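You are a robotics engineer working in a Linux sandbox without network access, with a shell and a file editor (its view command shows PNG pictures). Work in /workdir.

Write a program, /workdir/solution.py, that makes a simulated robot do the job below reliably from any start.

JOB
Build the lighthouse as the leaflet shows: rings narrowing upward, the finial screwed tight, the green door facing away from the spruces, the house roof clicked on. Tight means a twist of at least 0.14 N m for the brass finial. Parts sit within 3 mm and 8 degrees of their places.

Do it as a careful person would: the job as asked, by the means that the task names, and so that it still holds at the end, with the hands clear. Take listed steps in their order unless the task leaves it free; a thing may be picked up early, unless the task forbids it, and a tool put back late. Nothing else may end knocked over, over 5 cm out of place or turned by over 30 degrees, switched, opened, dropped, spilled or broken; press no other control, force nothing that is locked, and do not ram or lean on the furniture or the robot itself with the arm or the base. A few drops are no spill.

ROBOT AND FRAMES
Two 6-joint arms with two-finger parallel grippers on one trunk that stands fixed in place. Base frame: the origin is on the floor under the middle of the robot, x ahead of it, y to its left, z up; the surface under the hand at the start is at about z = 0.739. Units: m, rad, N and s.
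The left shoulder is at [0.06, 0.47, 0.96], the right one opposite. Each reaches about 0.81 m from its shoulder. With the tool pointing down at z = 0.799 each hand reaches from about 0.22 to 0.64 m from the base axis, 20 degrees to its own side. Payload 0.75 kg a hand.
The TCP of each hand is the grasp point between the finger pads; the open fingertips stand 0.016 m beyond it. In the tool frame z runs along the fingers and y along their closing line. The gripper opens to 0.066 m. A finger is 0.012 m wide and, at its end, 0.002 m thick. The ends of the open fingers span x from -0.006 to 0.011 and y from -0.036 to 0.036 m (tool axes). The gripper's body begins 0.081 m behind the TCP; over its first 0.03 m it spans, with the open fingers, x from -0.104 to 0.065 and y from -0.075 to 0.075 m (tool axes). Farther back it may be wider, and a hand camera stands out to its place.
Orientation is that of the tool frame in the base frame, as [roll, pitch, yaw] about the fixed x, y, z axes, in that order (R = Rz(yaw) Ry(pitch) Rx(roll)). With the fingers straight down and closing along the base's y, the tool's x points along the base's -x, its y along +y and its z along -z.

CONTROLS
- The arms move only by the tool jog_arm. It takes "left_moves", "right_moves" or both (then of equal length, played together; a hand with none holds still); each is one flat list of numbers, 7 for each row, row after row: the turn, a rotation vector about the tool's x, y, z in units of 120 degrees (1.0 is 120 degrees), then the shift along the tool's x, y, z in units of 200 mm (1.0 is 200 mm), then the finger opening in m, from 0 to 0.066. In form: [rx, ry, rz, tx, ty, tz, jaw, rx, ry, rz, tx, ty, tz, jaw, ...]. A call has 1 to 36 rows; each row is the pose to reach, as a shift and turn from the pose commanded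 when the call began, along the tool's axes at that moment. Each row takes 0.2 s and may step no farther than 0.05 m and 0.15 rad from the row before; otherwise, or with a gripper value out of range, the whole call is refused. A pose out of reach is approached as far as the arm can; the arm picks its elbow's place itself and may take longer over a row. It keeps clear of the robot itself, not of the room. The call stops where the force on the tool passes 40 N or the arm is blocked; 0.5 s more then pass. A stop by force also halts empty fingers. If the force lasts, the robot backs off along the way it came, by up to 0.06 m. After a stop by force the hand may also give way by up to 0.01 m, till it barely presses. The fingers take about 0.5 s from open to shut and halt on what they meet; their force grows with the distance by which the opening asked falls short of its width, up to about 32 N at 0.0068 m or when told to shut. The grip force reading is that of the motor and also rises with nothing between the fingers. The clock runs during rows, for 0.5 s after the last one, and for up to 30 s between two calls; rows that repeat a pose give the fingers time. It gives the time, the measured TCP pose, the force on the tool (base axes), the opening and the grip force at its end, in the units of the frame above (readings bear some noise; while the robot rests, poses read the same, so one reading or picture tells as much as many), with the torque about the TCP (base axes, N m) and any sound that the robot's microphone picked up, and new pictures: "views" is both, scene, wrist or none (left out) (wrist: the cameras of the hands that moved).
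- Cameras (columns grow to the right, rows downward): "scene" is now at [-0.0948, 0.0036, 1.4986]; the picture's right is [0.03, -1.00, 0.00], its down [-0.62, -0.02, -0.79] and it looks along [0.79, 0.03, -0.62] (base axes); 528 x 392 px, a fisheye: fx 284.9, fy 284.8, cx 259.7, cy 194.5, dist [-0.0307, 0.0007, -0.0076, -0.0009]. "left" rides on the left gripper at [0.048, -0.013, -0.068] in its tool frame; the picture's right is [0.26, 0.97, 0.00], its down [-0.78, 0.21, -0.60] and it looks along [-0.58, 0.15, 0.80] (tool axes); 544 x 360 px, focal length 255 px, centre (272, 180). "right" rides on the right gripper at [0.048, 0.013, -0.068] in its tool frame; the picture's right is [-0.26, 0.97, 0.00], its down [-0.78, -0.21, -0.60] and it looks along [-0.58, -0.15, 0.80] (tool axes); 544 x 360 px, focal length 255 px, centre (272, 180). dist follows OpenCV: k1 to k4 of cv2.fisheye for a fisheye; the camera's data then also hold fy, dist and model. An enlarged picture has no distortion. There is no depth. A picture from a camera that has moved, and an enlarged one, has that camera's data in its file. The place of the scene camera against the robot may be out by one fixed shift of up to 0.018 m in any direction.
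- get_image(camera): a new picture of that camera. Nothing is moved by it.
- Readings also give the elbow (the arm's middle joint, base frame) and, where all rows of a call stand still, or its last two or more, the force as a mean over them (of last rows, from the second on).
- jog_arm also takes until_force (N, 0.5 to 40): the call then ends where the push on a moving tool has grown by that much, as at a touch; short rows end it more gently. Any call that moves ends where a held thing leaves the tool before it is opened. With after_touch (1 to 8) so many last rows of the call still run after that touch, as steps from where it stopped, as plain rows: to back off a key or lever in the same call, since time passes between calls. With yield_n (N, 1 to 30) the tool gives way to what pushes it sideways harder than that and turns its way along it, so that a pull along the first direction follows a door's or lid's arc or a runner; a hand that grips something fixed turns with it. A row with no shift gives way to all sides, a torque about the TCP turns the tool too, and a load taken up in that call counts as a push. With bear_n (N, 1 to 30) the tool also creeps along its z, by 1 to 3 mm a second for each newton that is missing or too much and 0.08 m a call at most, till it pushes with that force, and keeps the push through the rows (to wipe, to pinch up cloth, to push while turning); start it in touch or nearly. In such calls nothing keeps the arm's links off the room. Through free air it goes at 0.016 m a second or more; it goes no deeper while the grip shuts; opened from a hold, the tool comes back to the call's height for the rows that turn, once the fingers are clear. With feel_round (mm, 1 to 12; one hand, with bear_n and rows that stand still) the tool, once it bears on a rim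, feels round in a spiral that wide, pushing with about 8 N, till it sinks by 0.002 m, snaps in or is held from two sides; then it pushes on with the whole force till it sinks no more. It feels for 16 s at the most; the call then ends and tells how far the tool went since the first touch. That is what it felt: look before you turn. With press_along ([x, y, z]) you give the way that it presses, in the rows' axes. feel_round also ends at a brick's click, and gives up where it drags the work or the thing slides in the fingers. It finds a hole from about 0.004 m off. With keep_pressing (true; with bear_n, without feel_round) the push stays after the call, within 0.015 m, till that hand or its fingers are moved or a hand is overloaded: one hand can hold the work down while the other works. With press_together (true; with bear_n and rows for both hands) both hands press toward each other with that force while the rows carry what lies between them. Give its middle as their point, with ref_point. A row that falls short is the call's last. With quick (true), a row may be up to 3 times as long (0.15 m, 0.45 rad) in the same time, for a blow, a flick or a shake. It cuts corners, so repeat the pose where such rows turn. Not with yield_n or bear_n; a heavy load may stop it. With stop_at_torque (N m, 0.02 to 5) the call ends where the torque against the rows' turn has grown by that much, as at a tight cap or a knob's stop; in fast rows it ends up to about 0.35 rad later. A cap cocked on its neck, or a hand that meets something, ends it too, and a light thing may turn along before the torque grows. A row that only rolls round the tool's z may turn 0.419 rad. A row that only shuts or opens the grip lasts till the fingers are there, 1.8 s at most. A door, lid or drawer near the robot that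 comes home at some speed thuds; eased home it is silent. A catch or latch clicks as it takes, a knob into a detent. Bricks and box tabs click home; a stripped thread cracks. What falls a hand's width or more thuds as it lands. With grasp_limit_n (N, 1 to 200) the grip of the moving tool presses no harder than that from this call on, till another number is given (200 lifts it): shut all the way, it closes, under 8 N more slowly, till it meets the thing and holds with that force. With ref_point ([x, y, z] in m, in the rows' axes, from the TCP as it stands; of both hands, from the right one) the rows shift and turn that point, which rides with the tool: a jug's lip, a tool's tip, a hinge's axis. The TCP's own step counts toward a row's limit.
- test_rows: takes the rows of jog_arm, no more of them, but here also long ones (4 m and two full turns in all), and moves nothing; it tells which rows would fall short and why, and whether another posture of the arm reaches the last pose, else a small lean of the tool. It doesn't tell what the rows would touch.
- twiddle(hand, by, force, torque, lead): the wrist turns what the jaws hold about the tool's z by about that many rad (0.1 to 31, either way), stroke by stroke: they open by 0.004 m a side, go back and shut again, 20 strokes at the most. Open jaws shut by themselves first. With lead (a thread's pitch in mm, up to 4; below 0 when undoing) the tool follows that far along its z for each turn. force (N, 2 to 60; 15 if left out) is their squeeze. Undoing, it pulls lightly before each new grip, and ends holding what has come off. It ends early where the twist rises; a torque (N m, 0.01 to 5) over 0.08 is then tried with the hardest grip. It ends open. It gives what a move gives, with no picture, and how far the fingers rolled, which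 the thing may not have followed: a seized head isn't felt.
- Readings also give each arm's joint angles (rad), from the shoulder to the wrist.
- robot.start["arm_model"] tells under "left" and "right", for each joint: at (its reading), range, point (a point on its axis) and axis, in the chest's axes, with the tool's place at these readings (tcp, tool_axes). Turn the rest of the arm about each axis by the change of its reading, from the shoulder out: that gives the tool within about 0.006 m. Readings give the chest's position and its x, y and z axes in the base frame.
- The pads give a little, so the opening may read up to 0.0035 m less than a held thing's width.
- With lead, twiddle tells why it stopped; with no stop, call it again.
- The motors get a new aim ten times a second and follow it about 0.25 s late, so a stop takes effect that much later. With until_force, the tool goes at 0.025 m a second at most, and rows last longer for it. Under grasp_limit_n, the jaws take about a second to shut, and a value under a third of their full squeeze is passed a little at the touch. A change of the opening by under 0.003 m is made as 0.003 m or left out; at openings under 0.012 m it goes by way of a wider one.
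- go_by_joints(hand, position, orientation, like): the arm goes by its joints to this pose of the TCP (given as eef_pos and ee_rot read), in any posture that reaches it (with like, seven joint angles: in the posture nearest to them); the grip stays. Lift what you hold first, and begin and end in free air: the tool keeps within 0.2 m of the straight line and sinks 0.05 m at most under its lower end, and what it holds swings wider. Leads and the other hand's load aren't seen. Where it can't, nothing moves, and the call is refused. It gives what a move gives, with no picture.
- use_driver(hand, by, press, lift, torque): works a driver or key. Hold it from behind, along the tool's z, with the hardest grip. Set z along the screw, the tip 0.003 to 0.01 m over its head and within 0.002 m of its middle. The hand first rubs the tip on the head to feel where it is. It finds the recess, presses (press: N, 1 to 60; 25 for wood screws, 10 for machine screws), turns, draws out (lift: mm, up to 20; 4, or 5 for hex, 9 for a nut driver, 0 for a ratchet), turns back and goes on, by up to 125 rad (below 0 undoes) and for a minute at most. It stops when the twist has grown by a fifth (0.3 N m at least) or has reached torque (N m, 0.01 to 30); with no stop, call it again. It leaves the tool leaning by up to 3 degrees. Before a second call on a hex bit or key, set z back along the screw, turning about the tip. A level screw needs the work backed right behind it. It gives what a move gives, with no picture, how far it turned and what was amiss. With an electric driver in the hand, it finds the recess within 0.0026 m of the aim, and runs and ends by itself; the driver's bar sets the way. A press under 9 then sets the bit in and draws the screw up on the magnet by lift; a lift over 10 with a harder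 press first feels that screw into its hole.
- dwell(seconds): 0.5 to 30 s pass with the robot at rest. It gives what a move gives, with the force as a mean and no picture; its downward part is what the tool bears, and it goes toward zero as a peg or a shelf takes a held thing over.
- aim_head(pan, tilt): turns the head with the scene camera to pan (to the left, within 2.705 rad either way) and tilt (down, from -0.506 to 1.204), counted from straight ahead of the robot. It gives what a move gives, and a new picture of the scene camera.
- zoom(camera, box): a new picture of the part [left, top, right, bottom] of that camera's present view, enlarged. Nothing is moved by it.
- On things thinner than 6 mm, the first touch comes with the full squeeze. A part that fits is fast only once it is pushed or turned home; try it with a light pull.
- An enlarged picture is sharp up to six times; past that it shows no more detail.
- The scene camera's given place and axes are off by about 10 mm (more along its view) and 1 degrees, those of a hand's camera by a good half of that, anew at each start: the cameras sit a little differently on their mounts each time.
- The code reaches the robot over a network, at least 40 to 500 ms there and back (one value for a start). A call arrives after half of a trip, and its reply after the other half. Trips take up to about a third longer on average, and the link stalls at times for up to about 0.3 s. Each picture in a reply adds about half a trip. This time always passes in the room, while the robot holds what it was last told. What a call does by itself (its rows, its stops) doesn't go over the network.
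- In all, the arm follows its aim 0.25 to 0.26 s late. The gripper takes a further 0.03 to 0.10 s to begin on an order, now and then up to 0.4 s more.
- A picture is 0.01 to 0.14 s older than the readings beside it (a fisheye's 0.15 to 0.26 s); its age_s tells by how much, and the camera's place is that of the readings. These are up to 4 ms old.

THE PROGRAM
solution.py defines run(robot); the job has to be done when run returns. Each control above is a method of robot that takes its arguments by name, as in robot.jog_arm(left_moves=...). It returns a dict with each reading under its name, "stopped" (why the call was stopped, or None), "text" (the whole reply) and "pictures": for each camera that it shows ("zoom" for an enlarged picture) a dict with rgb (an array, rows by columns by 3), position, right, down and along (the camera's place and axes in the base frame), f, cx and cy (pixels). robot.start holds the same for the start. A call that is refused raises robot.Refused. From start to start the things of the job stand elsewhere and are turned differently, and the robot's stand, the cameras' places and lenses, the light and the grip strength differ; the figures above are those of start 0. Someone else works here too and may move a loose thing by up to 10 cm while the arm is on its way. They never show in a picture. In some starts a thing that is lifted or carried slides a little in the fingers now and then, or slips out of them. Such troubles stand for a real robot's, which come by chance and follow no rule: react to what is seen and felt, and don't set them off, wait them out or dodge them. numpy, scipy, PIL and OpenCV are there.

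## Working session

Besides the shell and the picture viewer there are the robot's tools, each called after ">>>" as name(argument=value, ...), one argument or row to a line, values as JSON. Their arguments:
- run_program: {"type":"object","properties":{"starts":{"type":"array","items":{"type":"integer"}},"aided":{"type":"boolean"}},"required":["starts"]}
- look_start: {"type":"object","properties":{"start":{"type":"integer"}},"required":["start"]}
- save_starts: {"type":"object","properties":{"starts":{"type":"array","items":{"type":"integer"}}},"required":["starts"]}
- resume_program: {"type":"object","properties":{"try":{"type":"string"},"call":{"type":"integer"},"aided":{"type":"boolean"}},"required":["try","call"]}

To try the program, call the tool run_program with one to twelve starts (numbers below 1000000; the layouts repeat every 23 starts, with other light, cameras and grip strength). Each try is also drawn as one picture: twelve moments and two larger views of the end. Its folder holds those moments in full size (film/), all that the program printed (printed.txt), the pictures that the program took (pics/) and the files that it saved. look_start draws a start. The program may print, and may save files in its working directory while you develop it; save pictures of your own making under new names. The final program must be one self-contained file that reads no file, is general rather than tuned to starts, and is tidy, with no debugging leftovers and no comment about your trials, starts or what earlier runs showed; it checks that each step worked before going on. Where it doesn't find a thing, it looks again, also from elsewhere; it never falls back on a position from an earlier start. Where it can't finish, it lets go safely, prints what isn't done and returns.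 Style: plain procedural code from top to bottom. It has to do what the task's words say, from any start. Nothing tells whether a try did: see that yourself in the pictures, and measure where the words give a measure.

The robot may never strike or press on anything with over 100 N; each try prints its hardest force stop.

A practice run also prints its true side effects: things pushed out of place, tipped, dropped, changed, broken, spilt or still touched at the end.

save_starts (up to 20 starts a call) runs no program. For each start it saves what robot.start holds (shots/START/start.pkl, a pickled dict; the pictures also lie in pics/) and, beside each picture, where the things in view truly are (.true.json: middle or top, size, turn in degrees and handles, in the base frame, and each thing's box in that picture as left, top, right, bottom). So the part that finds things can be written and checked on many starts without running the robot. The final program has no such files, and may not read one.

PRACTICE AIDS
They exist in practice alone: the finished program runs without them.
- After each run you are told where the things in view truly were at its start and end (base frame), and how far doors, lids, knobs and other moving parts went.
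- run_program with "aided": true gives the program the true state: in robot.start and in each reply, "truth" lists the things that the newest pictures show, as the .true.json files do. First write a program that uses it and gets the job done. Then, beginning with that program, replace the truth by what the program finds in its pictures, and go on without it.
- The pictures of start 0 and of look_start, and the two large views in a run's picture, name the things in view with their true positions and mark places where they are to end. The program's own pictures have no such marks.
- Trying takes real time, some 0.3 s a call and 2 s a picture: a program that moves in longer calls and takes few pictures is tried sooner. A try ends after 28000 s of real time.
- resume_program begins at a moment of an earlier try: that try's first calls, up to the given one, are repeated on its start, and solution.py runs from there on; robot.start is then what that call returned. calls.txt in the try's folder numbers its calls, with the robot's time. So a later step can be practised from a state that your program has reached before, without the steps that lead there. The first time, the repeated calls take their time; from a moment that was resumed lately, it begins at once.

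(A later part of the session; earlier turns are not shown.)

```bash
cd /workdir && cat src/45_motion.py src/80_tow.py src/60_plan.py
```

```text
# ---------------------------------------------------------------- moving the soft arms

PLAY = np.array([3, 17, 7.5, 3, 3, 3.5]) * 1e-3  # rad by which friction holds each joint back
GIVE = np.array([0, 3.1, 1.5, 6, 8, 0]) * 1e-3  # rad by which each joint sinks under 1 N m of the arm's weight
# Spreads of what the readings do not show: the joints' zeros, their bending under load, the base's height and tilt.
FLAWS = np.array([8, 10, 10, 30, 30, 50, 1.5, 2, 3, 3, 2, 8, 8]) * 1e-3
PACE = 0.036  # m for each row through free air


class Mishap(Exception):
    """A step has not gone as planned."""


def read_pose(reply, hand):
    roll, pitch, yaw = reply[hand + '_ee_rot']
    return pose(about(2, yaw) @ about(1, pitch) @ about(0, roll), reply[hand + '_eef_pos'])


def new_arm(hand, start):
    angles = joints_for(hand, read_pose(start, hand))
    picture = prepare(start['pictures'][hand])
    return SimpleNamespace(hand=hand, command=links(hand, angles - GIVE * weight_torque(hand, angles))[0], jaw=WIDE,
                           flaws=0 * FLAWS, play=0.8 * PLAY, way=np.zeros(6), gain=np.ones(3),
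                           load=NO_LOAD, held=None, pace=PACE, mount=inv(read_pose(start, hand)) @ picture['given'])


def true_pose(hand, angles, flaws):
    T = links(hand, angles + flaws[:6] + np.pad(flaws[6:10], 1) * weight_torque(hand, angles))[0]
    return pose(turn([*flaws[11:13], 0]), SHOULDER[hand] + flaws[10] * Z) @ shifted(T, -SHOULDER[hand])


def true_angles(arm, angles):
    """The joint angles at which a flawless arm would have its tool where this one has it at these readings."""
    return joints_for(arm.hand, true_pose(arm.hand, angles, arm.flaws))


def read_angles(arm, q):
    """The readings at which the tool is where a flawless arm has it at q."""
    base = pose(turn([*arm.flaws[11:13], 0]), SHOULDER[arm.hand] + arm.flaws[10] * Z)
    angles = joints_for(arm.hand, shifted(inv(base) @ links(arm.hand, q)[0], SHOULDER[arm.hand])) - arm.flaws[:6]
    return angles - np.pad(arm.flaws[6:10], 1) * weight_torque(arm.hand, angles)


def note(w, reply):
    """Takes the arms' state from a reply."""
    for hand, arm in w.arms.items():
        arm.angles = joints_for(hand, read_pose(reply, hand))
        arm.q = true_angles(arm, arm.angles)
        arm.tcp, arm.gap = links(hand, arm.q)[0], reply[hand + '_finger_gap']
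        arm.force = np.array(reply.get(hand + '_mean force', reply[hand + '_contact_force']))
        arm.torque = np.array(reply[hand + '_torque'])
    w.reply, w.clicked = reply, w.clicked or 'snap' in reply['text']
    return reply


def send(w, arm, commands, **options):
    """Plays commanded joint angles as rows of jog_arm."""
    knots = [joints_for(arm.hand, arm.command), *np.clip(commands, LOWEST - 0.12, HIGHEST + [0.1, 0.015, 0.1, 0.1, 0.08, 0.1])]
    poses = links(arm.hand, np.concatenate([spaced(arm.hand, pair, 0.047)[1:] for pair in zip(knots, knots[1:])]))[0]
    for k in range(0, len(poses), 36):
        rows = [[*turn_vector(T) / (120 * DEG), *T[:3, 3] / 0.2, arm.jaw] for T in inv(arm.command) @ poses[k:k + 36]]
        reply = note(w, w.robot.jog_arm(**{arm.hand + '_moves': np.ravel(rows).tolist()}, **options))
        arm.command = poses[k:k + 36][-1]
        if reply['stopped'] or 'out of reach' in reply['text']:
            arm.command, arm.aim = read_pose(reply, arm.hand), arm.q
            raise Mishap(reply['stopped'] or 'a pose was out of reach')


def lag(arm, angles, way):
    """How far the joints read from their commands; way tells, from -1 to 1, how each is pulled against its friction."""
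    return GIVE * weight_torque(arm.hand, angles) - arm.play * way


def drive(w, arm, knots, step, **options):
    """Moves through true joint angles, leading each joint by its lag; returns the readings to be expected."""
    path = read_angles(arm, spaced(arm.hand, knots, step, ease=step > 0.01))
    ways = [arm.way]
    for change in np.diff(path, axis=0):
        ways.append(np.clip(ways[-1] + change / 0.0015, -1, 1))
    arm.way, arm.aim = ways[-1], knots[-1]
    commands = (path - lag(arm, path, np.array(ways)))[1:]
    send(w, arm, [*commands, commands[-1]], **options)
    return path[-1]


def follow(w, arm, knots, step):
    """Moves through free air and learns from where the joints come to rest how the command has drifted."""
    expected = drive(w, arm, [arm.q, *knots], step)
    miss = np.clip(arm.angles - expected, -0.1, 0.1) * (np.abs(arm.way) > 0.9)
    arm.command = nudged(arm.command, 0.6 * difference(*links(arm.hand, np.array([expected + miss, expected]))[0]))
    arm.play = np.clip(arm.play - 0.2 * np.clip(miss, -0.01, 0.01) * arm.way, 0.2 * PLAY, 2 * PLAY)


def line(hand, q, T):
    """Joint angles along the straight way of the tool from q to T."""
    start = links(hand, q)[0]
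    return joints_for(hand, np.array([nudged(start, t * difference(T, start)) for t in np.linspace(0, 1, 9)[1:]]))


def move(w, arm, T, step=0.004):
    follow(w, arm, line(arm.hand, arm.q, T), step)


def onward(w, arm, shifts, step=0.002):
    """Moves on from the last aim by one shift after another, wherever the tool is held back."""
    knots = [arm.aim]
    for shift in shifts:
        knots += list(line(arm.hand, knots[-1], shifted(links(arm.hand, knots[-1])[0], shift)))
    drive(w, arm, knots, step)


def relax(w, arm):
    """Takes the push off the joints, so that friction holds them where they are."""
    arm.way = np.zeros(6)
    drive(w, arm, [arm.q, arm.q], MM)


def travel(w, arm, goal, room=None):
    follow(w, arm, route(w, room or obstacles(w), arm, goal), arm.pace)


def grip(w, arm, jaw, force=200):
    arm.jaw = jaw
    send(w, arm, [joints_for(arm.hand, arm.command)] * 2, grasp_limit_n=force)


def park(w, arm):
    """Takes an arm out of the way, where it is also told its pose afresh."""
    goal = joints_for(arm.hand, tool([0.25, 0.68 * SIDE[arm.hand], 1.0], 40 * DEG * SIDE[arm.hand]))
    if np.abs(goal - arm.q).max() > 0.2:
        follow(w, arm, [goal] if w.furniture is None else route(w, obstacles(w), arm, goal), arm.pace)
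        arm.command = links(arm.hand, goal)[0]
        note(w, w.robot.go_by_joints(hand=arm.hand, position=arm.command[:3, 3].tolist(), like=list(w.reply[arm.hand + '_joint angles']),
                                     orientation=Rotation.from_matrix(arm.command[:3, :3]).as_euler('xyz').tolist()))


# ---------------------------------------------------------------- drawing the ledge within reach

SWAY = 0.0145  # m2; how a ledge that is pulled by its rod shares its motion between sliding and turning


def towed(w, pull):
    """The poses through which the ledge trails when its rod is pulled along the table."""
    poses = [w.ledge]
    for _ in range(10):
        rod = apply(poses[-1], np.array([*ROD, 0]) * MM)
        yaw = np.cross(rod - poses[-1][:3, 3], pull / 10)[2] / SWAY
        poses.append(pose(about(2, yaw), rod + pull / 10) @ shifted(poses[-1], -rod))
    return poses


def overreach(w, ledge):
    """A cost for the places that lie far from the hand nearest to their part, and for a rod over which no hand can point straight down."""
    cost = 0
    for part in w.parts:
        if not part.done:
            spans = [norm((apply(ledge, part.seat / w.size) - SHOULDER[hand])[:2]) for hand in HANDS]
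            own = min(spans) if part.T is None else spans[int(part.T[1, 3] < 0)]
            cost += np.clip(own - 0.63, 0, 0.08) + 10 * max(min(spans) - (0.525 if part.name == 'finial' else 0.67), 0)
    return cost


def tracks_for(w, fixed, loose):
    """The tracks of the ledge, past fixed and loose things, that are worth their trouble; the best first."""
    stay, tracks = overreach(w, w.ledge) - 0.25, []
    for x, y in itertools.product(np.arange(-0.3, 0.05, 0.015), np.arange(-0.15, 0.16, 0.015)):
        if np.hypot(x, y) < stay:
            track = towed(w, np.array([x, y, 0]))
            cost = overreach(w, track[-1]) + np.hypot(x, y) + 30 * max(0.255 - apply(track[-1], LEDGE['V'])[:, 0].min(), 0)
            for points, weight in ((fixed, 100), (loose, 20)):
                if cost < stay:
                    free = [outside(LEDGE_RIM, apply(inv(T), points)).min() for T in track]
                    cost += weight * max(0, *(np.minimum(free[0] + np.linspace(0, 0.015, len(free)), 0.018) - free))
            tracks += [(cost, track)] * bool(cost < stay)
    return [track for _, track in sorted(tracks, key=lambda pair: pair[0])]


def tow_for(w):
    """An arm, and its joint angles along the way, to draw the ledge nearer by the foot of the rod or the rings on it."""
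    fixed = np.concatenate([np.linspace(*w.leaflet), *(apply(T, shell(PAD['V'], 0.01)) for T in w.mats)])
    loose = np.concatenate([w.leaflet, *(apply(part.T, part.shell[::10]) for part in w.parts if part.T is not None and not rides(w, part))])
    height, heading, lean, roll = np.array(list(itertools.product((43, 64, 85), range(0, 360, 15), (53, 60, 68, 76), (0, 180)))).T
    holds = tool((np.array([*ROD, DECK]) + np.outer(height, Z)) * MM * w.size, heading * DEG, lean * DEG, roll * DEG)
    tracks = tracks_for(w, fixed, loose)
    for track in tracks[::len(tracks) // 20 + 1]:
        room, around, best = obstacles(w), cKDTree(np.concatenate([fixed, loose])), (0,)
        tools = scaled(np.array(track), 1 / w.size) @ holds[:, None]
        for arm in w.arms.values():
            paths = joints_for(arm.hand, np.concatenate([way_in(tools[:, 0], 0)[:, 3:0:-1], tools], 1))
            for path, worth in zip(paths, np.minimum(leeway(paths).min(1), 0.25) / height):
                if worth > best[0]:
                    free = min(clearance(w, room, arm.hand, path[:4], WIDE).min(), clearance(w, around, arm.hand, path, WIDE).min() - 4 * MM)
                    best = max(best, (worth * np.clip(free / (8 * MM) - 0.3, 0, 1), arm, path), key=lambda option: option[0])
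        if best[0] > 0:
            return best[1:]


def fetch_ledge(w):
    """Slides the ledge to where the hands can work on it, unless it is there."""
    for _ in range(4):
        tow = tow_for(w)
        if not tow:
            break
        arm, path = tow
        park(w, w.arms[HANDS[arm.hand == 'left']])
        arm.jaw = arm.release = WIDE
        travel(w, arm, path[0])
        if watch_ledge(w) < 3 * MM:
            reach_in(w, arm, links(arm.hand, path[3])[0])
            grip(w, arm, 0.0)
            if arm.gap > 5 * MM:
                taken, aim = arm.tcp, links(arm.hand, path[-1])[0]
                drive(w, arm, path[3:], 0.008)
                onward(w, arm, [(aim - arm.tcp)[:3, 3] * [0.8, 0.8, 0]], 0.004)
                place_ledge(w, level_nudge(w.ledge, difference(arm.tcp @ inv(taken) @ w.ledge, w.ledge)[[0, 1, 5]]))
            let_go(w, arm, WIDE)
        park(w, arm)
        watch_ledge(w)
        review(w, scene_picture(w))


# ---------------------------------------------------------------- choosing grasps

HOVER = 0.018


def grasps_of(grips, size):
    """Poses of the tool in a part's frame, the width that each holds, and a cost for holding less firmly."""
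    poses, widths, costs = [], [], []
    for (axis, width, height, reluctance), side, pitch, (depth, higher) in itertools.product(
            grips, (1, -1), np.arange(-150, 180, 7.5), ((5, 0), (11, 0), (11, 2.5), (11, 5), (11, 8), (13, 0))):
        up = X if axis[2] else Z
        R = np.column_stack([np.cross(side * axis, -up), side * axis, -up]) @ about(1, pitch * DEG)
        poses.append(pose(R, (height * size * Z + higher * up - R @ [3.3, 0, depth]) * MM))
        widths.append(width * size * MM)
        costs.append(reluctance + 0.12 * higher + 0.004 * depth ** 2 + 0.5 * (pitch / 90) ** 2 + 0.06 * max(0, width * size - 48))
    return np.array(poses), np.array(widths), np.array(costs)


def goal_of(w, part):
    """A part's place: on the ledge, or on the house as this really stands."""
    if part.base and part.base.done and not part.on_rod:
        T = part.base.T
        return pose(shortest_turn(T[:3, 2], Z) @ T[:3, :3], apply(T, part.seat - part.base.seat))
    return scaled(w.ledge, 1 / w.size) @ pose(p=part.seat)


def entry(w, part):
    """How far above its place a part comes clear of its socket or the rod."""
    return ROD_TOP * MM * w.size - part.seat[2] if part.on_rod else part.socket


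def is_threaded(w, part, T):
    """Whether a part at T may be on the rod or in its socket."""
    off = (T - goal_of(w, part))[:3, 3]
    return norm(off[:2]) < part.radius and off[2] < entry(w, part)


def way_in(T, rise):
    """Tool poses at a grasp T, backed off from it along the fingers, and raised over it."""
    backed = [shifted(T, -back * T[..., :3, 2]) for back in (0, 0.012, 0.028, 0.05)]
    return np.stack(backed + [shifted(T, share * rise * Z) for share in (0.2, 0.45, 0.7, 1)], -3)


def station(w, part, T, rise=0.04, toll=0.0, seat=None):
    """A pose of a part, with a first estimate of what each hand, grasp and turn of it costs there."""
    tools = T @ part.turns @ part.grasps[:, None]
    corners = np.array([(x, y, z) for x, half, z in ((-112, 25, -97), (65, 4, -62), (0, 75, -72)) for y in (-half, half)]) * MM
    clear = (tools[..., 2, :3] @ corners.T).min(-1) + tools[..., 2, 3] > w.table + 5 * MM
    costs = np.full((2, *clear.shape), np.inf)
    for cost, hand in zip(costs, HANDS):
        q = joints_for(hand, way_in(tools[clear], rise)[:, [0, 3, 5, 7]])
        spare = leeway(q).min(1)
        strain = 6 * np.maximum(0.4 - spare, 0) ** 2 + 0.08 * (q[:, 0, 3] ** 2 + 0.3 * q[:, 0, 5] ** 2)
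        cost[clear] = np.where(spare > 0, toll + strain + 0.5 * (1 + tools[clear][:, 2, 2]), np.inf)
    return SimpleNamespace(T=T, rise=rise, seat=seat, costs=costs.reshape(-1, len(part.turns)), checked=set())


def leg_of(part, stop, choice):
    """The hand, the grasp's number and the tool's pose for the cheapest turn of a choice."""
    hand, k = divmod(choice, len(part.grasps))
    return HANDS[hand], k, stop.T @ part.turns[stop.costs[choice].argmin()] @ part.grasps[k]


def check(w, room, part, stop, choice):
    """Adds to the costs of a choice at a station for coming close to things; tells whether it was checked before."""
    known = True
    while (choice, (spin := stop.costs[choice].argmin())) not in stop.checked and np.isfinite(stop.costs[choice, spin]):
        hand, k, T = leg_of(part, stop, choice)
        q = joints_for(hand, way_in(T, stop.rise))
        free = clearance(w, room, hand, q[:1], part.openings[k], enough=0.008)[0]
        if free > 0.5 * MM:
            free = clearance(w, room, hand, q, part.openings[k], enough=0.008).min()
        stop.costs[choice, spin] += 1.5 * MM / free - 0.15 if free > 0.5 * MM and leeway(q).min() > 0 else np.inf
        stop.checked.add((choice, spin))
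        known = False
    return known


def cheapest_chain(w, room, part, start, rests, goals):
    """The cheapest series of legs (choice, from, to) that brings a part from start to a goal by way of up to two rests."""
    stops = [start, *rests, *goals]
    table = np.array([stop.costs.min(1) for stop in stops])
    while True:
        reached, trail, best = np.where(np.arange(len(stops)) == 0, 0, np.inf), [], (np.inf,)
        for legs in range(1, 4 if rests else 2):
            taking = reached[:, None] + table
            putting = taking.min(0) + np.tile(part.costs, 2) + table
            reached = putting.min(1)
            trail.append((taking.argmin(0), putting.argmin(1)))
            end = len(stops) - len(goals) + reached[-len(goals):].argmin()
            best = min(best, (reached[end], legs, end))
            reached[-len(goals):] = np.inf
        if np.isinf(best[0]):
            return np.inf, []
        chain, end = [], best[2]
        for sources, choices in trail[:best[1]][::-1]:
            chain.insert(0, (choices[end], sources[choices[end]], end))
            end = chain[0][1]
        ends = [(choice, k) for choice, *pair in chain for k in pair]
        if all([check(w, room, part, stops[k], choice) for choice, k in ends]):
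            return best[0], [(choice, stops[a], stops[b]) for choice, a, b in chain]
        for choice, k in ends:
            table[k, choice] = stops[k].costs[choice].min()


def free_spots(w, part):
    """Points on the table and near the edges of the mats where a part can be set down with room round it."""
    grid = np.stack(np.meshgrid(np.arange(0.29, 0.6, 0.01), np.arange(-0.5, 0.5, 0.01), w.table), -1).reshape(-1, 3)
    things = [apply(other.T, other.shell) for other in w.parts if other is not part and other.T is not None]
    room = cKDTree(np.concatenate([w.leaflet, *things])[:, :2]).query(grid[:, :2])[0]
    for k, (T, rim, top) in enumerate(slabs(w)):
        beyond = outside(rim, apply(inv(T), grid))
        on_mat = (beyond < -0.6 * part.radius - 0.012) & (k > 0)
        room = np.where(on_mat, room, np.minimum(room, beyond))
        grid[on_mat, 2] += top * w.size
    crowding = 4 * np.maximum(part.radius + 0.045 - room, 0) + (room < part.radius + 0.012)
    wishes = [(0.33, 0), (0.36, 0.25), (0.36, -0.25), *(apply(T, -0.1 * X)[:2] for T in w.mats)]
    return grid[np.unique([np.argmin(norm(grid[:, :2] - wish, axis=1) + crowding) for wish in wishes])]


def rests_for(w, part):
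    """Stations at which a part can be set down and taken anew; a peg may stand in another's hole meanwhile."""
    rests = [station(w, part, goal_of(w, other), toll=2, seat=other) for other in w.parts
             if other is not part and not other.done and other.seat[2] == part.seat[2] and part.round and not part.on_rod]
    for spot, face in itertools.product(free_spots(w, part), part.faces):
        rolls = part.round and abs(face[2]) < 0.9
        for heading in np.arange(0, 360, 30 if rolls or not part.round else 360) * DEG:
            R = about(2, heading) @ shortest_turn(face, -Z)
            T = pose(R, spot - R @ part.middle + Z * ((part.shell - part.middle) @ face).max())
            rests.append(station(w, part, T, toll=1 + 0.5 * rolls))
    return rests


def goals_for(w, part):
    """Stations at a part's place; a part on the rod may be let go above it if the hand has no room."""
    return [station(w, part, shifted(goal_of(w, part), up * Z), entry(w, part) + HOVER - up, 50 * up, part)
            for up in (0, 0.01, 0.025, 0.045, 0.07, 0.1) if up == 0 or up < part.socket - 0.01]


def plan(w, part):
    """The cost and the legs of the best way to bring a part to its place; from near there, it is first lifted clear."""
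    rise = max(0.04, is_threaded(w, part, part.T) * (entry(w, part) + HOVER - (part.T - goal_of(w, part))[2, 3]))
    room, start, goals = obstacles(w, part), station(w, part, part.T, rise), goals_for(w, part)
    cost, chain = cheapest_chain(w, room, part, start, [], goals)
    if cost > 6:
        cost, chain = cheapest_chain(w, room, part, start, rests_for(w, part), goals)
    return cost, chain


def hardest_first(w, group):
    """Parts whose order is free, sorted by what each would cost if it came last."""
    costs = []
    for part in group:
        later = SimpleNamespace(**vars(w))
        later.parts = [SimpleNamespace(**{**vars(other), 'T': goal_of(w, other), 'done': True})
                       if other is not part and k < len(group) else other for k, other in enumerate(w.parts)]
        cost = 0 if part.T is None else plan(later, part)[0]
        costs.append(min(cost, 50) + 10 * norm(goal_of(w, part)[:3, 3] - SHOULDER['right']))
    return [group[k] for k in np.argsort(costs)[::-1]]
```

```bash
cd /workdir && cat src/52_parts.py src/22_kit.py ed.py
```

```text
# ---------------------------------------------------------------- finding the parts


def slabs(w):
    """Pose, outline and height of the ledge and the mats."""
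    return [(w.ledge, LEDGE_RIM, DECK * MM), *((T, PAD_RIM, MAT_THICKNESS * MM) for T in w.mats)]


def outside(rim, points):
    """How far points lie outside an outline."""
    return (points[:, :2] @ rim[:, :2].T + rim[:, 2]).max(1)


def grounded(w, part, T, eye):
    """The poses on the line of sight from eye through T at which a part can rest, by how little they cut into things."""
    ray = apply(T, part.middle) - eye
    foot = apply(T, part.shell)[:, 2].min() - w.table
    sinks = {0, part.socket} if T[2, 2] > 0.9 and part.name in PEGGED else {0}
    options = []
    for on, sink in [(None, 0), *itertools.product(range(3), sinks)]:
        level = 0 if on is None else slabs(w)[on][2] * w.size - sink
        U = shifted(T, ray * (level - foot) / ray[2])
        cut = 0
        for k, (slab, rim, top) in enumerate(slabs(w)):
            points = apply(inv(slab) @ U, part.middle[None] if k == on else part.shell)
            beyond = outside(rim, points)
            cut = max(cut, beyond[0] if k == on else np.minimum(-beyond, top - points[:, 2]).max())
        options.append((cut, U))
    goal = goal_of(w, part)
    U = shifted(T, ray * ((goal[:2, 3] - eye[:2]) @ ray[:2] / (ray[:2] @ ray[:2]) - 1))
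    if norm(apply(U, part.middle)[:2] - goal[:2, 3]) < 0.6 * part.radius and -0.02 < (U - goal)[2, 3] < entry(w, part) + 0.02:
        options = [option for option in options if not part.on_rod or norm((option[1] - goal)[:2, 3]) > 0.7 * part.radius]
        options += [(0, shifted(U, ray * (height - (U - goal)[2, 3]) / ray[2])) for height in {0, part.socket, max((U - goal)[2, 3], 0)}]
    options.sort(key=lambda option: option[0])
    return [U for cut, U in options if cut < options[0][0] + 4 * MM]


def screens(w, pic, part, T):
    """What may hide a part near T in a picture, with poses in the camera's frame."""
    eye, C = pic['camera'][:3, 3], inv(pic['camera'])
    ray = unit(apply(T, part.middle) - eye)
    near = [(other.mesh, other.T) for other in w.parts if other is not part and other.T is not None
            and norm(np.cross(apply(other.T, other.middle) - eye, ray)) < 0.07]
    return [*pic.get('screens', []), *((mesh, C @ U) for mesh, U in [(LEDGE, w.ledge), *((PAD, mat) for mat in w.mats), *near])]


def fit_part(w, part, pics, T, tilt, height, reaches=(8, 5, 3), aside=6 * MM):
    """Fits a part to pictures, of which the last is trusted most; tilt, height and aside tell how far T may be off."""
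    def moved(x):
        return nudged(T @ pose(p=part.middle), x) @ pose(p=-part.middle)

    sights = [dict(pic=pic, mesh=part.mesh, others=screens(w, pic, part, T), count=120,
                   place=lambda x, C=inv(pic['camera']), earlier=pic is not pics[-1]: C @ shifted(moved(x), earlier * x[6:]))
              for pic in pics]
    x = fit(sights, [aside, aside, height, tilt, tilt, 0.2] + [2 * MM] * 3, reaches)[0]
    score = 0.8 * part.radius * (T[2, 2] > 0.8)
    for s in sights:
        line, (alike, area) = s['line'], filling(s['pic'], part.mesh, s['place'](x), s['others'])
        score += (s['hit'] - 0.55).sum() * line['spacing'] * line['pixel'] + (alike - 0.9) * area / (5 * MM)
        support = s['support'] * min(1, 3 * line['share']) * min(1, alike / 0.7)
    return SimpleNamespace(T=moved(x), support=support, score=score, sights=sights)


def lookalikes(part, T):
    """T and the poses in which the part has nearly the same outline."""
    turns = CUBE_TURNS if len(part.turns) == 1 else [about(0, 0), about(0, np.pi)]
    return [T @ pose(R, part.middle - R @ part.middle) for R in turns]


def levelled(part, T):
    """T turned onto the nearest face of the part."""
    down = -T[2, :3]
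    faces = np.array([-Z, *part.faces]) @ about(2, part.round * np.arctan2(down[1], down[0])).T
    return T @ pose(shortest_turn(faces[np.argmax(faces @ down)], down), part.middle) @ pose(p=-part.middle)


def slid(w, part, pic, T):
    """T moved a little along the table, to where it goes best with a picture."""
    U = pic['camera'] @ slide(pic, part.mesh, inv(pic['camera']) @ T, 7 * MM, 0, screens(w, pic, part, T), 8)[1]
    return on_ray(U, pic['camera'], T[2, 3])


def refine(w, part, pics, T):
    """The resting pose near T that explains the pictures best; flat on a face, unless it clearly leans."""
    eye = pics[0]['camera'][:3, 3]
    free = best_of(fit_part(w, part, pics, V, 0.15, MM) for U in grounded(w, part, T, eye) for V in (U, slid(w, part, pics[-1], U)))
    free = best_of(fit_part(w, part, pics, V, 0.15, MM) for U in lookalikes(part, free.T) for V in grounded(w, part, U, eye))
    flat = best_of(fit_part(w, part, pics, V, 1e-4, 0.7 * MM) for U in grounded(w, part, levelled(part, free.T), eye)
                   for V in (U, slid(w, part, pics[-1], U)))
    return flat if flat.support > free.support - 0.04 and flat.score > 0.8 * free.score else free


def attitudes(part, effort):
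    """Turns to try for a part: upright; then on each of its faces; then any."""
    any_way = [about(2, spin) @ about(1, tilt) @ Z for tilt in np.arange(20, 180, 20) * DEG
               for spin in ([0] if part.round else np.arange(0, 360 / len(part.turns), 45) * DEG)]
    for down in ([-Z], [face for face in part.faces if face[2] > -0.99], any_way)[effort]:
        count = int(1 + 19 * abs(down[0])) if part.round else (24, 24, 16)[effort]
        for heading in np.arange(count if effort or part.round else count // len(part.turns)) * 2 * np.pi / count:
            yield about(2, heading) @ shortest_turn(down, -Z)


def explained(w, pic):
    """The pixels that show the fingers or known parts, and the paints of the ledge and the leaflet."""
    C = inv(pic['camera'])
    canvas = np.full(pic['rgb'].shape[:2], 255, np.uint8)
    for mesh, T in [*pic.get('screens', []), *((part.mesh, C @ part.T) for part in w.parts if part.T is not None)]:
        paint_map(pic, mesh, T, canvas)
    return canvas != 255, paint_map(pic, LEDGE, C @ w.ledge, paint_map(pic, leaflet_mesh(*w.leaflet), C))


def seeds(w, pic, paint, known, count):
    """Points over the table where a picture shows patches of a paint that nothing known explains."""
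    if paint == WIRE:
        shown = np.minimum(cv2.morphologyEx(pic['tone'][2], cv2.MORPH_BLACKHAT, np.ones((7, 7))), 0.6) * 3
    else:
        shown = likeness(pic['tone'], paint) * (1 - (known[1] == STONE) * likeness(pic['tone'], STONE))
    taken = cv2.dilate(np.uint8(known[0] | (known[1] == (SHADE if paint >= WHITE else BRASS))), np.ones((5, 5)))
    shown, points = top_view({**pic, 'rgb': np.pad((shown * (1 - taken))[3:-3, 3:-3], 3)}, w.table + 0.025)
    blob = (cv2.GaussianBlur(shown, (0, 0), 4 if paint >= WHITE else 2.2) - cv2.GaussianBlur(shown, (0, 0), 16)) * w.tabletop
    out = []
    while len(out) < count and blob.max() > 0.08:
        out.append(points.reshape(-1, 3)[blob.argmax()])
        blob[norm(points - out[-1], axis=2) < 0.024] = 0
    return out


def search(w, part, pic, seed, effort):
    """The likeliest poses of a part round a seed."""
    C, eye = inv(pic['camera']), pic['camera'][:3, 3]
    others = screens(w, pic, part, pose(p=seed))
    others = [other for other in others if hidden(apply(C, seed + 0.02 * np.array([X, -X, Y, -Y])), *other).any()]
    tries = sorted((slide(pic, part.blurred, C @ pose(R, seed - R @ part.middle), 0.01 + part.radius / 2, 0, others, 9)
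                    for R in attitudes(part, effort)), key=lambda tried: -tried[0])
    return [fit_part(w, part, [pic], T, 0.2, 2 * MM, (10, 6, 4, 3)) for score, rough in tries[:4 + effort] if score > 0.2
            for T in grounded(w, part, pic['camera'] @ rough, eye)]


def is_new(pic, known, part, T):
    """Whether a fair share of a part at T lies outside the pixels that are known."""
    return sample(np.float32(known[0]), project(pic, apply(T, part.shell[None] * 0.8 + 0.2 * part.middle))).mean() < 0.6


def was_missed(part, T):
    """Whether a hand has looked for the part at T in vain."""
    return any(norm(apply(T - U, part.middle)) < 0.012 for U in part.missed)


def find_parts(w, pic, wanted=None):
    """Looks in a picture for the parts whose place is unknown, for a wanted one also round its goal; the clearest are taken first."""
    pic['tone'] = tone(pic['rgb'])
    offers = []
    for effort, enough in enumerate((0.8, 0.75, 0.55)):
        missing = {part.name: part for part in w.parts if part.T is None}
        known = explained(w, pic)
        spots = {paint: seeds(w, pic, paint, known, 2 + 2 * sum(paint in part.paints for part in w.parts if part.T is None))
                 for paint in {paint for part in missing.values() for paint in part.paints}}
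        offers += [(part.name, found) for part in missing.values() for paint in part.paints for seed in spots[paint]
                   for found in search(w, part, pic, seed, effort)]
        if wanted and wanted.T is None:
            offers += [(wanted.name, found) for height in (0, wanted.socket)
                       for found in search(w, wanted, pic, apply(goal_of(w, wanted), wanted.middle + height * Z), effort)]
        for name, found in sorted(offers, key=lambda offer: -offer[1].score):
            part = next((part for part in [wanted, *w.parts] if part and part.name == name and part.T is None), None)
            if part and found.support > enough - 0.1 and found.score > 0 and is_new(pic, known, part, found.T):
                found = refine(w, part, [pic], found.T)
                if found.support > max(enough, 0.8 * was_missed(part, found.T)) and is_new(pic, known, part, found.T):
                    part.T, part.seen, part.found, part.effort = found.T, [pic], found, effort
                    known = explained(w, pic)


def review(w, pic):
    """Finds the mats anew if they have moved, and forgets the places of the parts that a picture from the head does not show there."""
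    C = inv(w.head)
    things = [(LEDGE, C @ w.ledge), *((part.mesh, C @ part.T) for part in w.parts if part.T is not None)]
    for k, mat in enumerate(w.mats):
        found = fit_flat(pic, PAD, mat, others=things)
        if found.score < 0.6:
            found = best_of([found, fit_mat(pic, find_mats(pic, w.ledge)[k])])
        w.mats[k] = found.T
    w.furniture = furniture(w)
    for part in w.parts:
        if part.T is not None and not (part.done and part.on_rod):
            found = fit_part(w, part, [pic], part.T, 0.02, MM, (5, 3))
            if found.support < (0.4 if part.done else 0.55) and found.sights[0]['line']['share'] > 0.5:
                part.T, part.done = None, False


# ---------------------------------------------------------------- the kit, in mm at full size

USUAL_SIZE = 0.96
DECK, ROD_STEP, ROD_TOP, POCKET_DEPTH, MAT_THICKNESS = 22.6, 216.6, 227, 5, 18
ROD, BELL_HOLE, HOUSE_POCKET, SHED_POCKET = (-79, 31.4), (-63, -56.6), (11, -26.6), (87, -38.6)
SPRUCE_HOLES = [(11, 59.4), (59, 57.4), (99, 23.4)]


def ledge_mesh():
    corners = [(-125.3, 57.6), (-128.7, -33.2), (-93.1, -82.4), (18.5, -88.4), (111.4, -74.7), (128.8, -17.4),
               (123.1, 51.2), (74.9, 87.4), (-70.4, 89.5)]
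    levels = [(0, 0, 3.8), (1, 0, 3.8), (1, 0, DECK - 2.5), (1, 1.75, DECK), (0, 0, DECK)]
    slab = loft([np.insert(k * rounded(corners, 20, inset), 2, z, 1) for k, inset, z in levels], [SHADE, SHADE, STONE, STONE])
    holes = [lathe([(0, DECK), (8.5, DECK), (6.5, DECK - 1), (0, DECK - 1)], [STONE, STONE, DARK], at, 16)
             for at in [BELL_HOLE, *SPRUCE_HOLES]]
    floor = DECK - POCKET_DEPTH
    pockets = [block([(0, 0, DECK), (l + 2, w + 2, DECK), (l, w, DECK - 1), (l, w, floor), (0, 0, floor)],
                     [STONE, STONE, SHADE, SHADE], at) for l, w, at in ((57.6, 41.4, HOUSE_POCKET), (31.8, 25.5, SHED_POCKET))]
    return join(slab, MAST, *map(dent, holes + pockets))


def mat_mesh():
    mesh = block([(0, 0, 0), (260, 250, 0), (260, 250, MAT_THICKNESS), (0, 0, MAT_THICKNESS)], [DARK, DARK, MAT])
    return showing(mesh, mesh['V'][mesh['edges'], 2].min(1) > 0)


def leaflet_mesh(a, b):
    """The leaflet on its stand, leaning back from the line between a and b."""
    back = unit(np.cross(b - a, Z))
    ring = np.array([0 * Z, 280 * Z + 150 * back, 170 * back])
    return loft([end / MM + ring * k + ring.mean(0) * (1 - k) for end, k in ((a, 0), (a, 1), (b, 1), (b, 0))], SHADE)


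def fingers_mesh(gap):
    sections = [(-66, -25, 30, 6.3, 28), (-57, -25, 32, 6.3, 28), (-42.6, -21.1, 20.7, 5.1, 26.3), (16, -1.3, 8.9, 0, 0.5)]
    rings = np.array([[(a, inner, z), (b, inner, z), (b, outer, z), (a, outer, z)] for z, a, b, inner, outer in sections])
    rings = np.array([rings[0] * 0 + rings[0].mean(0), *rings, rings[0] * 0 + rings[-1].mean(0)]) + Y * gap / 2 / MM
    mesh = join(loft(rings, DARK), loft(rings[:, ::-1] * [1, -1, 1], DARK))
    return {**mesh, 'sharp': mesh['sharp'] & False}


def house_mesh():
    walls = block([(0, 0, 0.3), (56, 40, 0.3), (56, 40, 35.8), (30.8, 18.6, 35.8), (30.8, 18.6, 26), (0, 0, 26)], WHITE)
    windows = [patch(side * x, y, 21, 7.7, 11, DARK) for side in (-1, 1) for x, y in ((16, -20.1), (12, 20.1))]
    return join(walls, patch(0, -20.1, 14, 10.8, 24, GREEN), *windows)


def shed_mesh():
    return join(block([(0, 0, 0), (30, 24, 0), (30, 24, 24), (0, 0, 24)], WHITE), patch(0, -12.1, 9.5, 5.8, 17, RED),
                prism([(-14, 24), (14, 24), (14, 26.7), (0, 37), (-14, 26.7)], 31, BLACK))


def roof_mesh():
    body = prism([(-23, 0), (23, 0), (23, 7.7), (0, 23.4), (-23, 7.7)], 58, RED)
    mouth = np.array([(1, 0, 23.4), (1, 1, 19), (-1, 1, 19), (-1, 0, 23.4), (-1, -1, 19), (1, -1, 19)]) * [6.45, 6.45, 1]
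    flue = loft([mouth * 0 + Z * 23.4, mouth, mouth * [1, 1, 0] + Z * 5, mouth * 0 + Z * 5], RED)
    flue['N'][:6] *= -1
    flue['sharp'] &= flue['sides'].max(1) >= 6
    return join(body, flue, block([(0, 0, -8), (30, 18, -8), (30, 18, 0), (0, 0, 0)], RED))


def window_mesh():
    bars = [lathe([(0, 2), (0.1, 2), (0.1, 26), (0, 26)], WIRE, 16.8 * about_z[:2], 3)
            for about_z in (turn(Z * k * np.pi / 4)[0] for k in range(8))]
    return join(hoop(33.8, 1.2), hoop(33.8, 26.8), *bars)


def ring_mesh(k):
    return tube([(54 - 2.8 * k, 0.3), (51.2 - 2.8 * k, 20.7)], (RED, WHITE)[k % 2])


MAST = lathe([(0, DECK), (9.8, DECK), (9.8, 211.9), (5.8, ROD_STEP), (5.8, 226), (3.8, ROD_TOP), (0, ROD_TOP)], BRASS, ROD, 24)
LEDGE = ledge_mesh()
PAD = mat_mesh()
LEDGE_RIM, PAD_RIM = (ConvexHull(mesh['V'][:, :2]).equations for mesh in (LEDGE, PAD))
RINGS = [f'{size} {colour} ring' for size in ('large', 'medium', 'small') for colour in ('red', 'white')]
MESHES = {
    'bell post': lathe([(0, 0), (4.2, 0), (6.2, 1), (6.2, 12), (16, 12), (16, 31.6), (9, 35), (5.2, 35), (5.2, 41.5), (21.6, 41.5),
                        (15.7, 45.7), (12.5, 55.3), (5.7, 59.4), (0, 59.4)], [WOOD] * 3 + [WHITE] * 4 + [BLACK] + [BRASS] * 5, n=24),
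    'spruce': lathe([(0, 0), (4.4, 0), (6.2, 1), (6.2, 12), (11, 12), (11, 19.2), (28, 19.2), (28, 29.3), (18.6, 39.3), (23, 39.3),
                     (22.2, 45.3), (13.2, 55.2), (16, 55.2), (1.8, 73.6), (0, 73.6)], [WOOD] * 3 + [BARK] * 2 + [GREEN] * 9, n=24),
    'shed': shed_mesh(),
    'house': house_mesh(),
    'roof': roof_mesh(),
    'chimney': block([(0, 0, 0), (11.7, 11.7, 0), (11.7, 11.7, 34), (7.1, 7.1, 34), (0, 0, 34)], [BRICK] * 3 + [SHADE]),
    'plinth': tube([(58, 0.5), (55.5, 11.7)], GREY),
    **{name: ring_mesh(k) for k, name in enumerate(RINGS)},
    'gallery': join(tube([(52, 0), (53, 8)], [BLACK, DARK] * 2), hoop(52, 17.8)),
    'lens': tube([(24.4, 0.3), (26, 6), (26, 18), (24.4, 23.7)], AMBER),
    'window': window_mesh(),
    'dome': tube([(42, 0.3), (42, 8), (19.1, 19.8)], RED),
    'finial': lathe([(0, 9), (7, 9), (7, 0), (22, 0), (22, 11), (7.5, 12.9), (11.6, 14.8), (13.8, 18.6), (11.9, 22.1), (6.9, 24.6),
                     (0, 25.5)], [SHEEN] * 4 + [BRASS] * 6),
}
BLURRED = {**MESHES, 'gallery': lathe([(0, 0), (53, 0), (53, 19.5), (0, 19.5)], [BLACK, DARK, BLACK])}


# ---------------------------------------------------------------- the parts, in the leaflet's order

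ROUND = 24
PEGGED = ('bell post', 'spruce', 'roof')
HOUSE_FOOT = DECK - POCKET_DEPTH
# Name, place on the ledge, height there, depth of its socket, turns that leave it as it was,
# and grips (closing axis, width, height, reluctance).
STEPS = [
    ('bell post', BELL_HOLE, DECK - 12, 12, ROUND, [(Y, 16, 23, 0), (Y, 18, 45, 3)]),
    *[('spruce', hole, DECK - 12, 12, ROUND, [(Y, 28, 25, 0), (Y, 22.6, 42, 1.5), (Y, 15, 57, 4)]) for hole in SPRUCE_HOLES],
    ('shed', SHED_POCKET, HOUSE_FOOT, POCKET_DEPTH, 1, [(X, 30.5, 17, 0), (Y, 28, 25, 1), (Z, 37, 18.5, 2)]),
    ('house', HOUSE_POCKET, HOUSE_FOOT, POCKET_DEPTH, 1, [(Y, 40, 20, 0), (X, 56, 20, 0), (Z, 36, 18, 2)]),
    ('roof', HOUSE_POCKET, HOUSE_FOOT + 36, 8, 2, [(X, 58, 9, 0), (Y, 46, 4, 1)]),
    ('chimney', HOUSE_POCKET, HOUSE_FOOT + 42, 17.4, 4, [(Y, 11.7, 26, 0), (Y, 11.7, 14, 1)]),
    ('plinth', ROD, DECK, 0, ROUND, [(Y, 57, 6, 0)]),
    *[(name, ROD, DECK + 12 + 21 * k, 0, ROUND, [(Y, 53 - 2.8 * k, 10, 0)]) for k, name in enumerate(RINGS)],
    ('gallery', ROD, DECK + 138, 0, ROUND, [(Y, 53, 6, 0)]),
    ('lens', ROD, DECK + 146, 0, ROUND, [(Y, 26, 14, 0), (Z, 24, 12, 2)]),
    ('window', ROD, DECK + 146, 24, ROUND, [(Y, 34, 17, 0)]),
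    ('dome', ROD, DECK + 174, 0, ROUND, [(Y, 42, 4, 0)]),
    ('finial', ROD, DECK + 194, 10, ROUND, [(Y, 22, 5.5, 0), (Y, 13.6, 18.6, 3)]),
]


def faces_of(V, is_round):
    """The directions that point down when corners V, given from their centre of weight, rest firmly on a table."""
    normals = ConvexHull(V).equations[:, :3]
    if is_round:
        normals = np.outer(norm(normals[:, :2], axis=1), X) + normals * Z
    tipped = about(2, np.arange(8) * np.pi / 4) @ unit(Z + 0.5 * X)
    faces = []
    for n in sorted(normals, key=lambda n: (V @ n).max()):
        if all(n @ face < 0.98 for face in faces) and (V @ shortest_turn(Z, n) @ tipped.T).max(0).min() > (V @ n).max() - 0.3 * MM:
            faces.append(n)
    return faces


def new_part(step, size):
    name, at, height, socket, turns, grips = step
    mesh, blurred = (dict(meshes[name], V=meshes[name]['V'] * size) for meshes in (MESHES, BLURRED))
    a, b, c = mesh['V'][mesh['F']].transpose(1, 0, 2)
    area = norm(np.cross(b - a, c - a), axis=1)
    middle = area @ (a + b + c) / 3 / area.sum() * Z
    grasps, widths, costs = grasps_of(grips, size)
    openings = np.minimum(np.ptp(mesh['V'] @ grasps[:, :3, 1].T, axis=0) + 0.012, WIDE)
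    return SimpleNamespace(
        name=name, mesh=mesh, blurred=blurred, middle=middle, radius=norm(mesh['V'] - middle, axis=1).max(),
        paints=np.flatnonzero(np.bincount(mesh['paint'], area * ~np.isin(mesh['paint'], (SHEEN, DARK))) > 0.25 * area.sum()),
        shell=shell(mesh['V'], 2 * MM), faces=faces_of(mesh['V'] - middle, turns == ROUND), round=turns == ROUND,
        seat=np.array([*at, height]) * MM * size, socket=(socket or ROD_STEP - height) * MM * size, on_rod=at == ROD,
        turns=pose(about(2, np.arange(turns) * 2 * np.pi / turns)), grasps=grasps, widths=widths, openings=openings, costs=costs,
        T=None, seen=[], missed=[], base=None, fast=name not in ('roof', 'finial'), done=False)


def new_kit(size):
    parts = [new_part(step, size) for step in STEPS]
    for below, part in zip(parts, parts[1:]):
        if (below.seat[:2] == part.seat[:2]).all():
            part.base = below
    return parts


def sub(f,a,b,n=1):
    import glob; f=(glob.glob(f'/workdir/src/{f}*') or [f])[0]
    s=open(f).read(); assert s.count(a)>=1,(f,a); assert n==0 or s.count(a)==n,(f,a,s.count(a)); open(f,'w').write(s.replace(a,b))
def redef(name,new):
    """replace top-level function name by new text"""
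    import glob,re
    for f in glob.glob('/workdir/src/*.py'):
        s=open(f).read(); m=re.search(r'^def %s\(.*?(?=^\S|\Z)'%name,s,re.S|re.M)
        if m: open(f,'w').write(s[:m.start()]+(new.strip('\n')+'\n\n\n' if new.strip() else '')+s[m.end():]); return
    raise KeyError(name)
```

```bash
cd /workdir && ls runs | tail -8; grep -n "enter q" runs/018_start7/trace.txt | head; awk '/enter q/{c++} c>=1' runs/018_start7/trace.txt | cut -c1-130 | head -90
```

```text
016_start10
016_start3
016_start7
017_start3
018_start1
018_start10
018_start5
018_start7
41:124 enter q [0.73, 0.72, 1.27, 1.54, 1.05, 1.19] give 1.52
71:159 enter q [0.72, 0.71, 1.28, 1.5, 1.04, 1.23] give 1.50
108:203 enter q [0.73, 0.7, 1.28, 1.49, 1.03, 1.23] give 1.50
124 enter q [0.73, 0.72, 1.27, 1.54, 1.05, 1.19] give 1.52
127   appr [0.7 0.3 3.3] aim [0. 0.] rot [ 0.   0.1 -0.1] F [ 1.8 -0.2  0.3]
128   on -3.0 [ 0.6 -0.4  0.7] lag 1.3 F [2.  1.9 2.6]
129   on 0.0 [-1.3 -0.1  0.2] lag 0.7 F [1.7 3.7 2.1]
130   on -3.0 [-1.2 -0.1  0.1] lag 3.6 F [-2.2  0.3  4.6]
132   on 0.5 [-2.6  3.6  1.3] lag 0.7 F [ 3.   2.1 -1.6]
133   on 0.0 [ 2.8 -2.9  0.3] lag -0.3 F [ 1.5  3.4 -0.5]
134   on -1.0 [ 1.1 -1.7  0.3] lag 0.7 F [ 1.3 -0.3  1.6]
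134 caught False []
137   appr [0.4 1.1 3.4] aim [0.6 0.5] rot [-0.   0.4 -0.1] F [1.1 1.4 0.5]
138   on -3.0 [-0.8  0.3  0.1] lag 0.7 F [0.5 1.  1.5]
139   on -3.0 [-0.7  0.4 -0.1] lag 3.5 F [0.  1.7 2.6]
140   on 0.0 [-0.9  0.6 -0.3] lag 3.2 F [-1.   2.4  4.3]
142   on 0.5 [-1.6  1.7 -0.1] lag -0.3 F [ 0.3 -1.9 -0.4]
143   on 0.0 [ 4.1 -4.4  0.5] lag 0.4 F [ 0.4  1.3 -1. ]
144   on -1.0 [-0.1 -0.   0.3] lag 1.1 F [-0.6 -2.4  2.1]
144 caught False []
147   appr [-1.1 -1.6  4.9] aim [-0.6 -0.5] rot [ 0.1 -0.2  0. ] F [-3.2 -4.4  0.5]
148   on -3.0 [-1.2 -1.   0.5] lag 1.0 F [-5.5 -4.2  2. ]
149   on -3.0 [-1.  -0.8  0.4] lag 4.0 F [-3.6 -2.5  4.6]
150   on 0.0 [-0.9 -0.7  0.5] lag 4.0 F [-3.1 -2.8  4.8]
152   on 0.5 [-3.3  3.   2.6] lag 1.7 F [-0.1 -0.1 -1.3]
153   on 0.0 [ 3.9 -3.6  3. ] lag 2.0 F [ 1.3  2.2 -1.8]
154   on -1.0 [-0.4  0.3  3.1] lag 3.2 F [1.5 1.3 0.4]
154 caught False []
156   on 4.6 [ 1.5  1.8 18.7] lag 2.1 F [ 2.9  2.3 -1.9]
157 inhand [ 0.3 -0.  -0.3] [0.1 1.8 0.3] 0.91
157 seat [ 0.   2.3 -0.8] [-0.2 -0.1  0. ] [(145, 0.98), (260, 0.86)]
159 inhand [-0.   0.1  0.1] [-0.1  0.2 -0.4] 0.93
159 seat [ 0.2  2.  -0.3] [-0.2 -0.  -0.1] [(143, 0.98), (130, 0.86)]
159 enter q [0.72, 0.71, 1.28, 1.5, 1.04, 1.23] give 1.50
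162   appr [0.1 0.1 4.3] aim [0. 0.] rot [-0.1  0.  -0.2] F [-0.9  0.6  0.7]
163   on -3.0 [-0.7  0.3 -0.2] lag 0.3 F [1.3 0.7 2.5]
164   on 0.0 [0.3 0.2 0. ] lag 0.6 F [0.9 2.7 5.8]
166   on 0.5 [-4.1  3.6  0.2] lag -0.4 F [ 1.4 -0.1 -2. ]
167   on 0.0 [ 3.8 -4.2  0.3] lag -0.2 F [ 2.3  2.4 -0.9]
168   on -1.0 [ 0.5 -0.7 -0. ] lag 0.4 F [2.6 1.2 1.7]
168 caught False []
171   appr [2.8 0.6 3.2] aim [1.1 1. ] rot [-0.  -0.3 -0.2] F [1.7 1.3 1.3]
172   on -3.0 [ 1.5 -0.   0.1] lag 0.6 F [1.6 1.3 2.2]
173   on -3.0 [ 1.6 -0.   0. ] lag 3.6 F [-1.4 -1.6  3.3]
174   on 0.0 [ 1.1 -0.1  0. ] lag 3.6 F [0.8 0.7 4.8]
176   on 0.5 [-1.3  3.8 -0.3] lag -0.9 F [ 1.5  0.9 -1. ]
177   on 0.0 [ 2.8 -3.9  0.1] lag -0.4 F [-1.   1.6 -0.8]
178   on -1.0 [ 2.1 -1.1  1.4] lag 1.9 F [ 0.1 -0.5  0.9]
178 caught False []
181   appr [-1.6 -1.3  2.2] aim [-1.1 -1. ] rot [-0.1  0.2 -0.2] F [-4.6 -5.3  0.5]
182   on -3.0 [-1.  -0.2  0.1] lag 0.6 F [-2.3 -2.   2.5]
183   on 0.0 [-1.6  0.3 -0.1] lag 0.4 F [-2.6 -2.4  2.4]
184   on -3.0 [-1.5  0.3 -0.2] lag 3.4 F [-2.8 -0.6  4.6]
186   on 0.5 [-4.8  4.1  2.1] lag 1.7 F [-0.7 -1.7 -0.3]
187   on 0.0 [ 2.8 -3.8  2.1] lag 1.8 F [-1.  -0.4 -1.4]
188   on -1.0 [-1.7  0.4  0.9] lag 1.6 F [-3.  -2.3 -0.1]
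188 caught False []
191   appr [0.5 0.  0. ] aim [0.4 0.3] rot [-0.2  0.5 -0.6] F [ 0.5 -0.2  1.7]
192   on -3.0 [0.6 0.1 0. ] lag 0.5 F [-0.1  0.4  2.9]
193   on -3.0 [ 0.8  0.4 -0.1] lag 3.5 F [-0.7 -0.2  4.7]
194   on 0.0 [ 0.2 -1.   0.1] lag 3.7 F [-3.1 -1.7  6.4]
196   on 0.5 [-3.   2.3  0. ] lag -0.6 F [ 3.2  2.1 -1.6]
197   on 0.0 [ 3.8 -4.3  0.3] lag -0.3 F [ 2.   2.9 -0.7]
198   on -1.0 [ 0.7 -1.5  0.2] lag 0.6 F [ 1.7  2.  -0.2]
198 caught False []
200   on 7.8 [-1.2 -0.4 21.9] lag 2.1 F [ 0.6 -0.8 -2. ]
201 inhand [ 0.1 -0.1 -0.3] [0.1 0.2 0.3] 0.92
201 seat [-0.   1.9 -0.4] [-0.3 -0.1 -0.2] [(136, 0.98), (260, 0.84)]
203 inhand [ 0.  0. -0.] [0. 0. 0.] 0.91
203 seat [-0.   2.  -0.4] [-0.2 -0.  -0. ] [(138, 0.97), (128, 0.85)]
203 enter q [0.73, 0.7, 1.28, 1.49, 1.03, 1.23] give 1.50
206   appr [-0.8 -1.1  2. ] aim [-0.4 -0.3] rot [-0.  -0.2 -0. ] F [0.9 1.  0.2]
207   on -3.0 [-0.7 -0.6  0.2] lag 0.7 F [2.1 0.9 1.8]
208   on 0.0 [-0.7 -1.2  0.2] lag 0.7 F [-3.2 -1.3  4.1]
210   on 0.5 [-3.1  1.6  0.1] lag -0.7 F [ 2.6  0.4 -0.1]
211   on 0.0 [ 2.9 -4.7  0.6] lag -0.1 F [ 2.9  3.3 -1.3]
212   on -1.0 [-1.  -1.2  0.3] lag 0.6 F [ 0.7  0.2 -1. ]
212 caught False []
215   appr [2.4 1.4 0.6] aim [1.7 1.5] rot [-0.3  0.3 -0.1] F [-2.1 -2.8  0.3]
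216   on -3.0 [2.8 1.4 0.5] lag 1.0 F [0.4 0.8 0.2]
217   on -3.0 [3.1 1.6 0.3] lag 3.9 F [1.9 0.9 3.4]
218   on 0.0 [3.  0.6 0.2] lag 3.8 F [-0.1 -0.9  2.6]
219   on -3.0 [3.2 0.7 0.1] lag 6.7 F [-0.9 -1.7  3.1]
220   on -3.0 [3.5 1.1 0. ] lag 9.7 F [-3.  -2.6  5.1]
222   on 0.5 [2.3 4.5 1.3] lag 0.8 F [ 1.1  1.4 -2.3]
223   on 0.0 [ 7.2 -1.5  1.3] lag 0.8 F [ 1.5  3.7 -1.6]
224   on -1.0 [4.7 0.4 0.9] lag 1.4 F [-2.  -1.8 -0.1]
224 caught False []
227   appr [-1.4 -1.5  3.4] aim [-1.7 -1.5] rot [ 0.3 -0.3 -0. ] F [1.1 1.2 0.7]
228   on -3.0 [-1.1 -0.9  0.3] lag 0.8 F [0.  0.  1.3]
229   on -3.0 [-1.2 -0.9  0.3] lag 3.8 F [1.3 0.5 3.8]
230   on 0.0 [-1.7 -1.8  0.3] lag 3.8 F [-0.3 -0.5  4. ]
232   on 0.5 [-5.5  1.   0.4] lag -0.4 F [-2.4 -2.5 -0.6]
```

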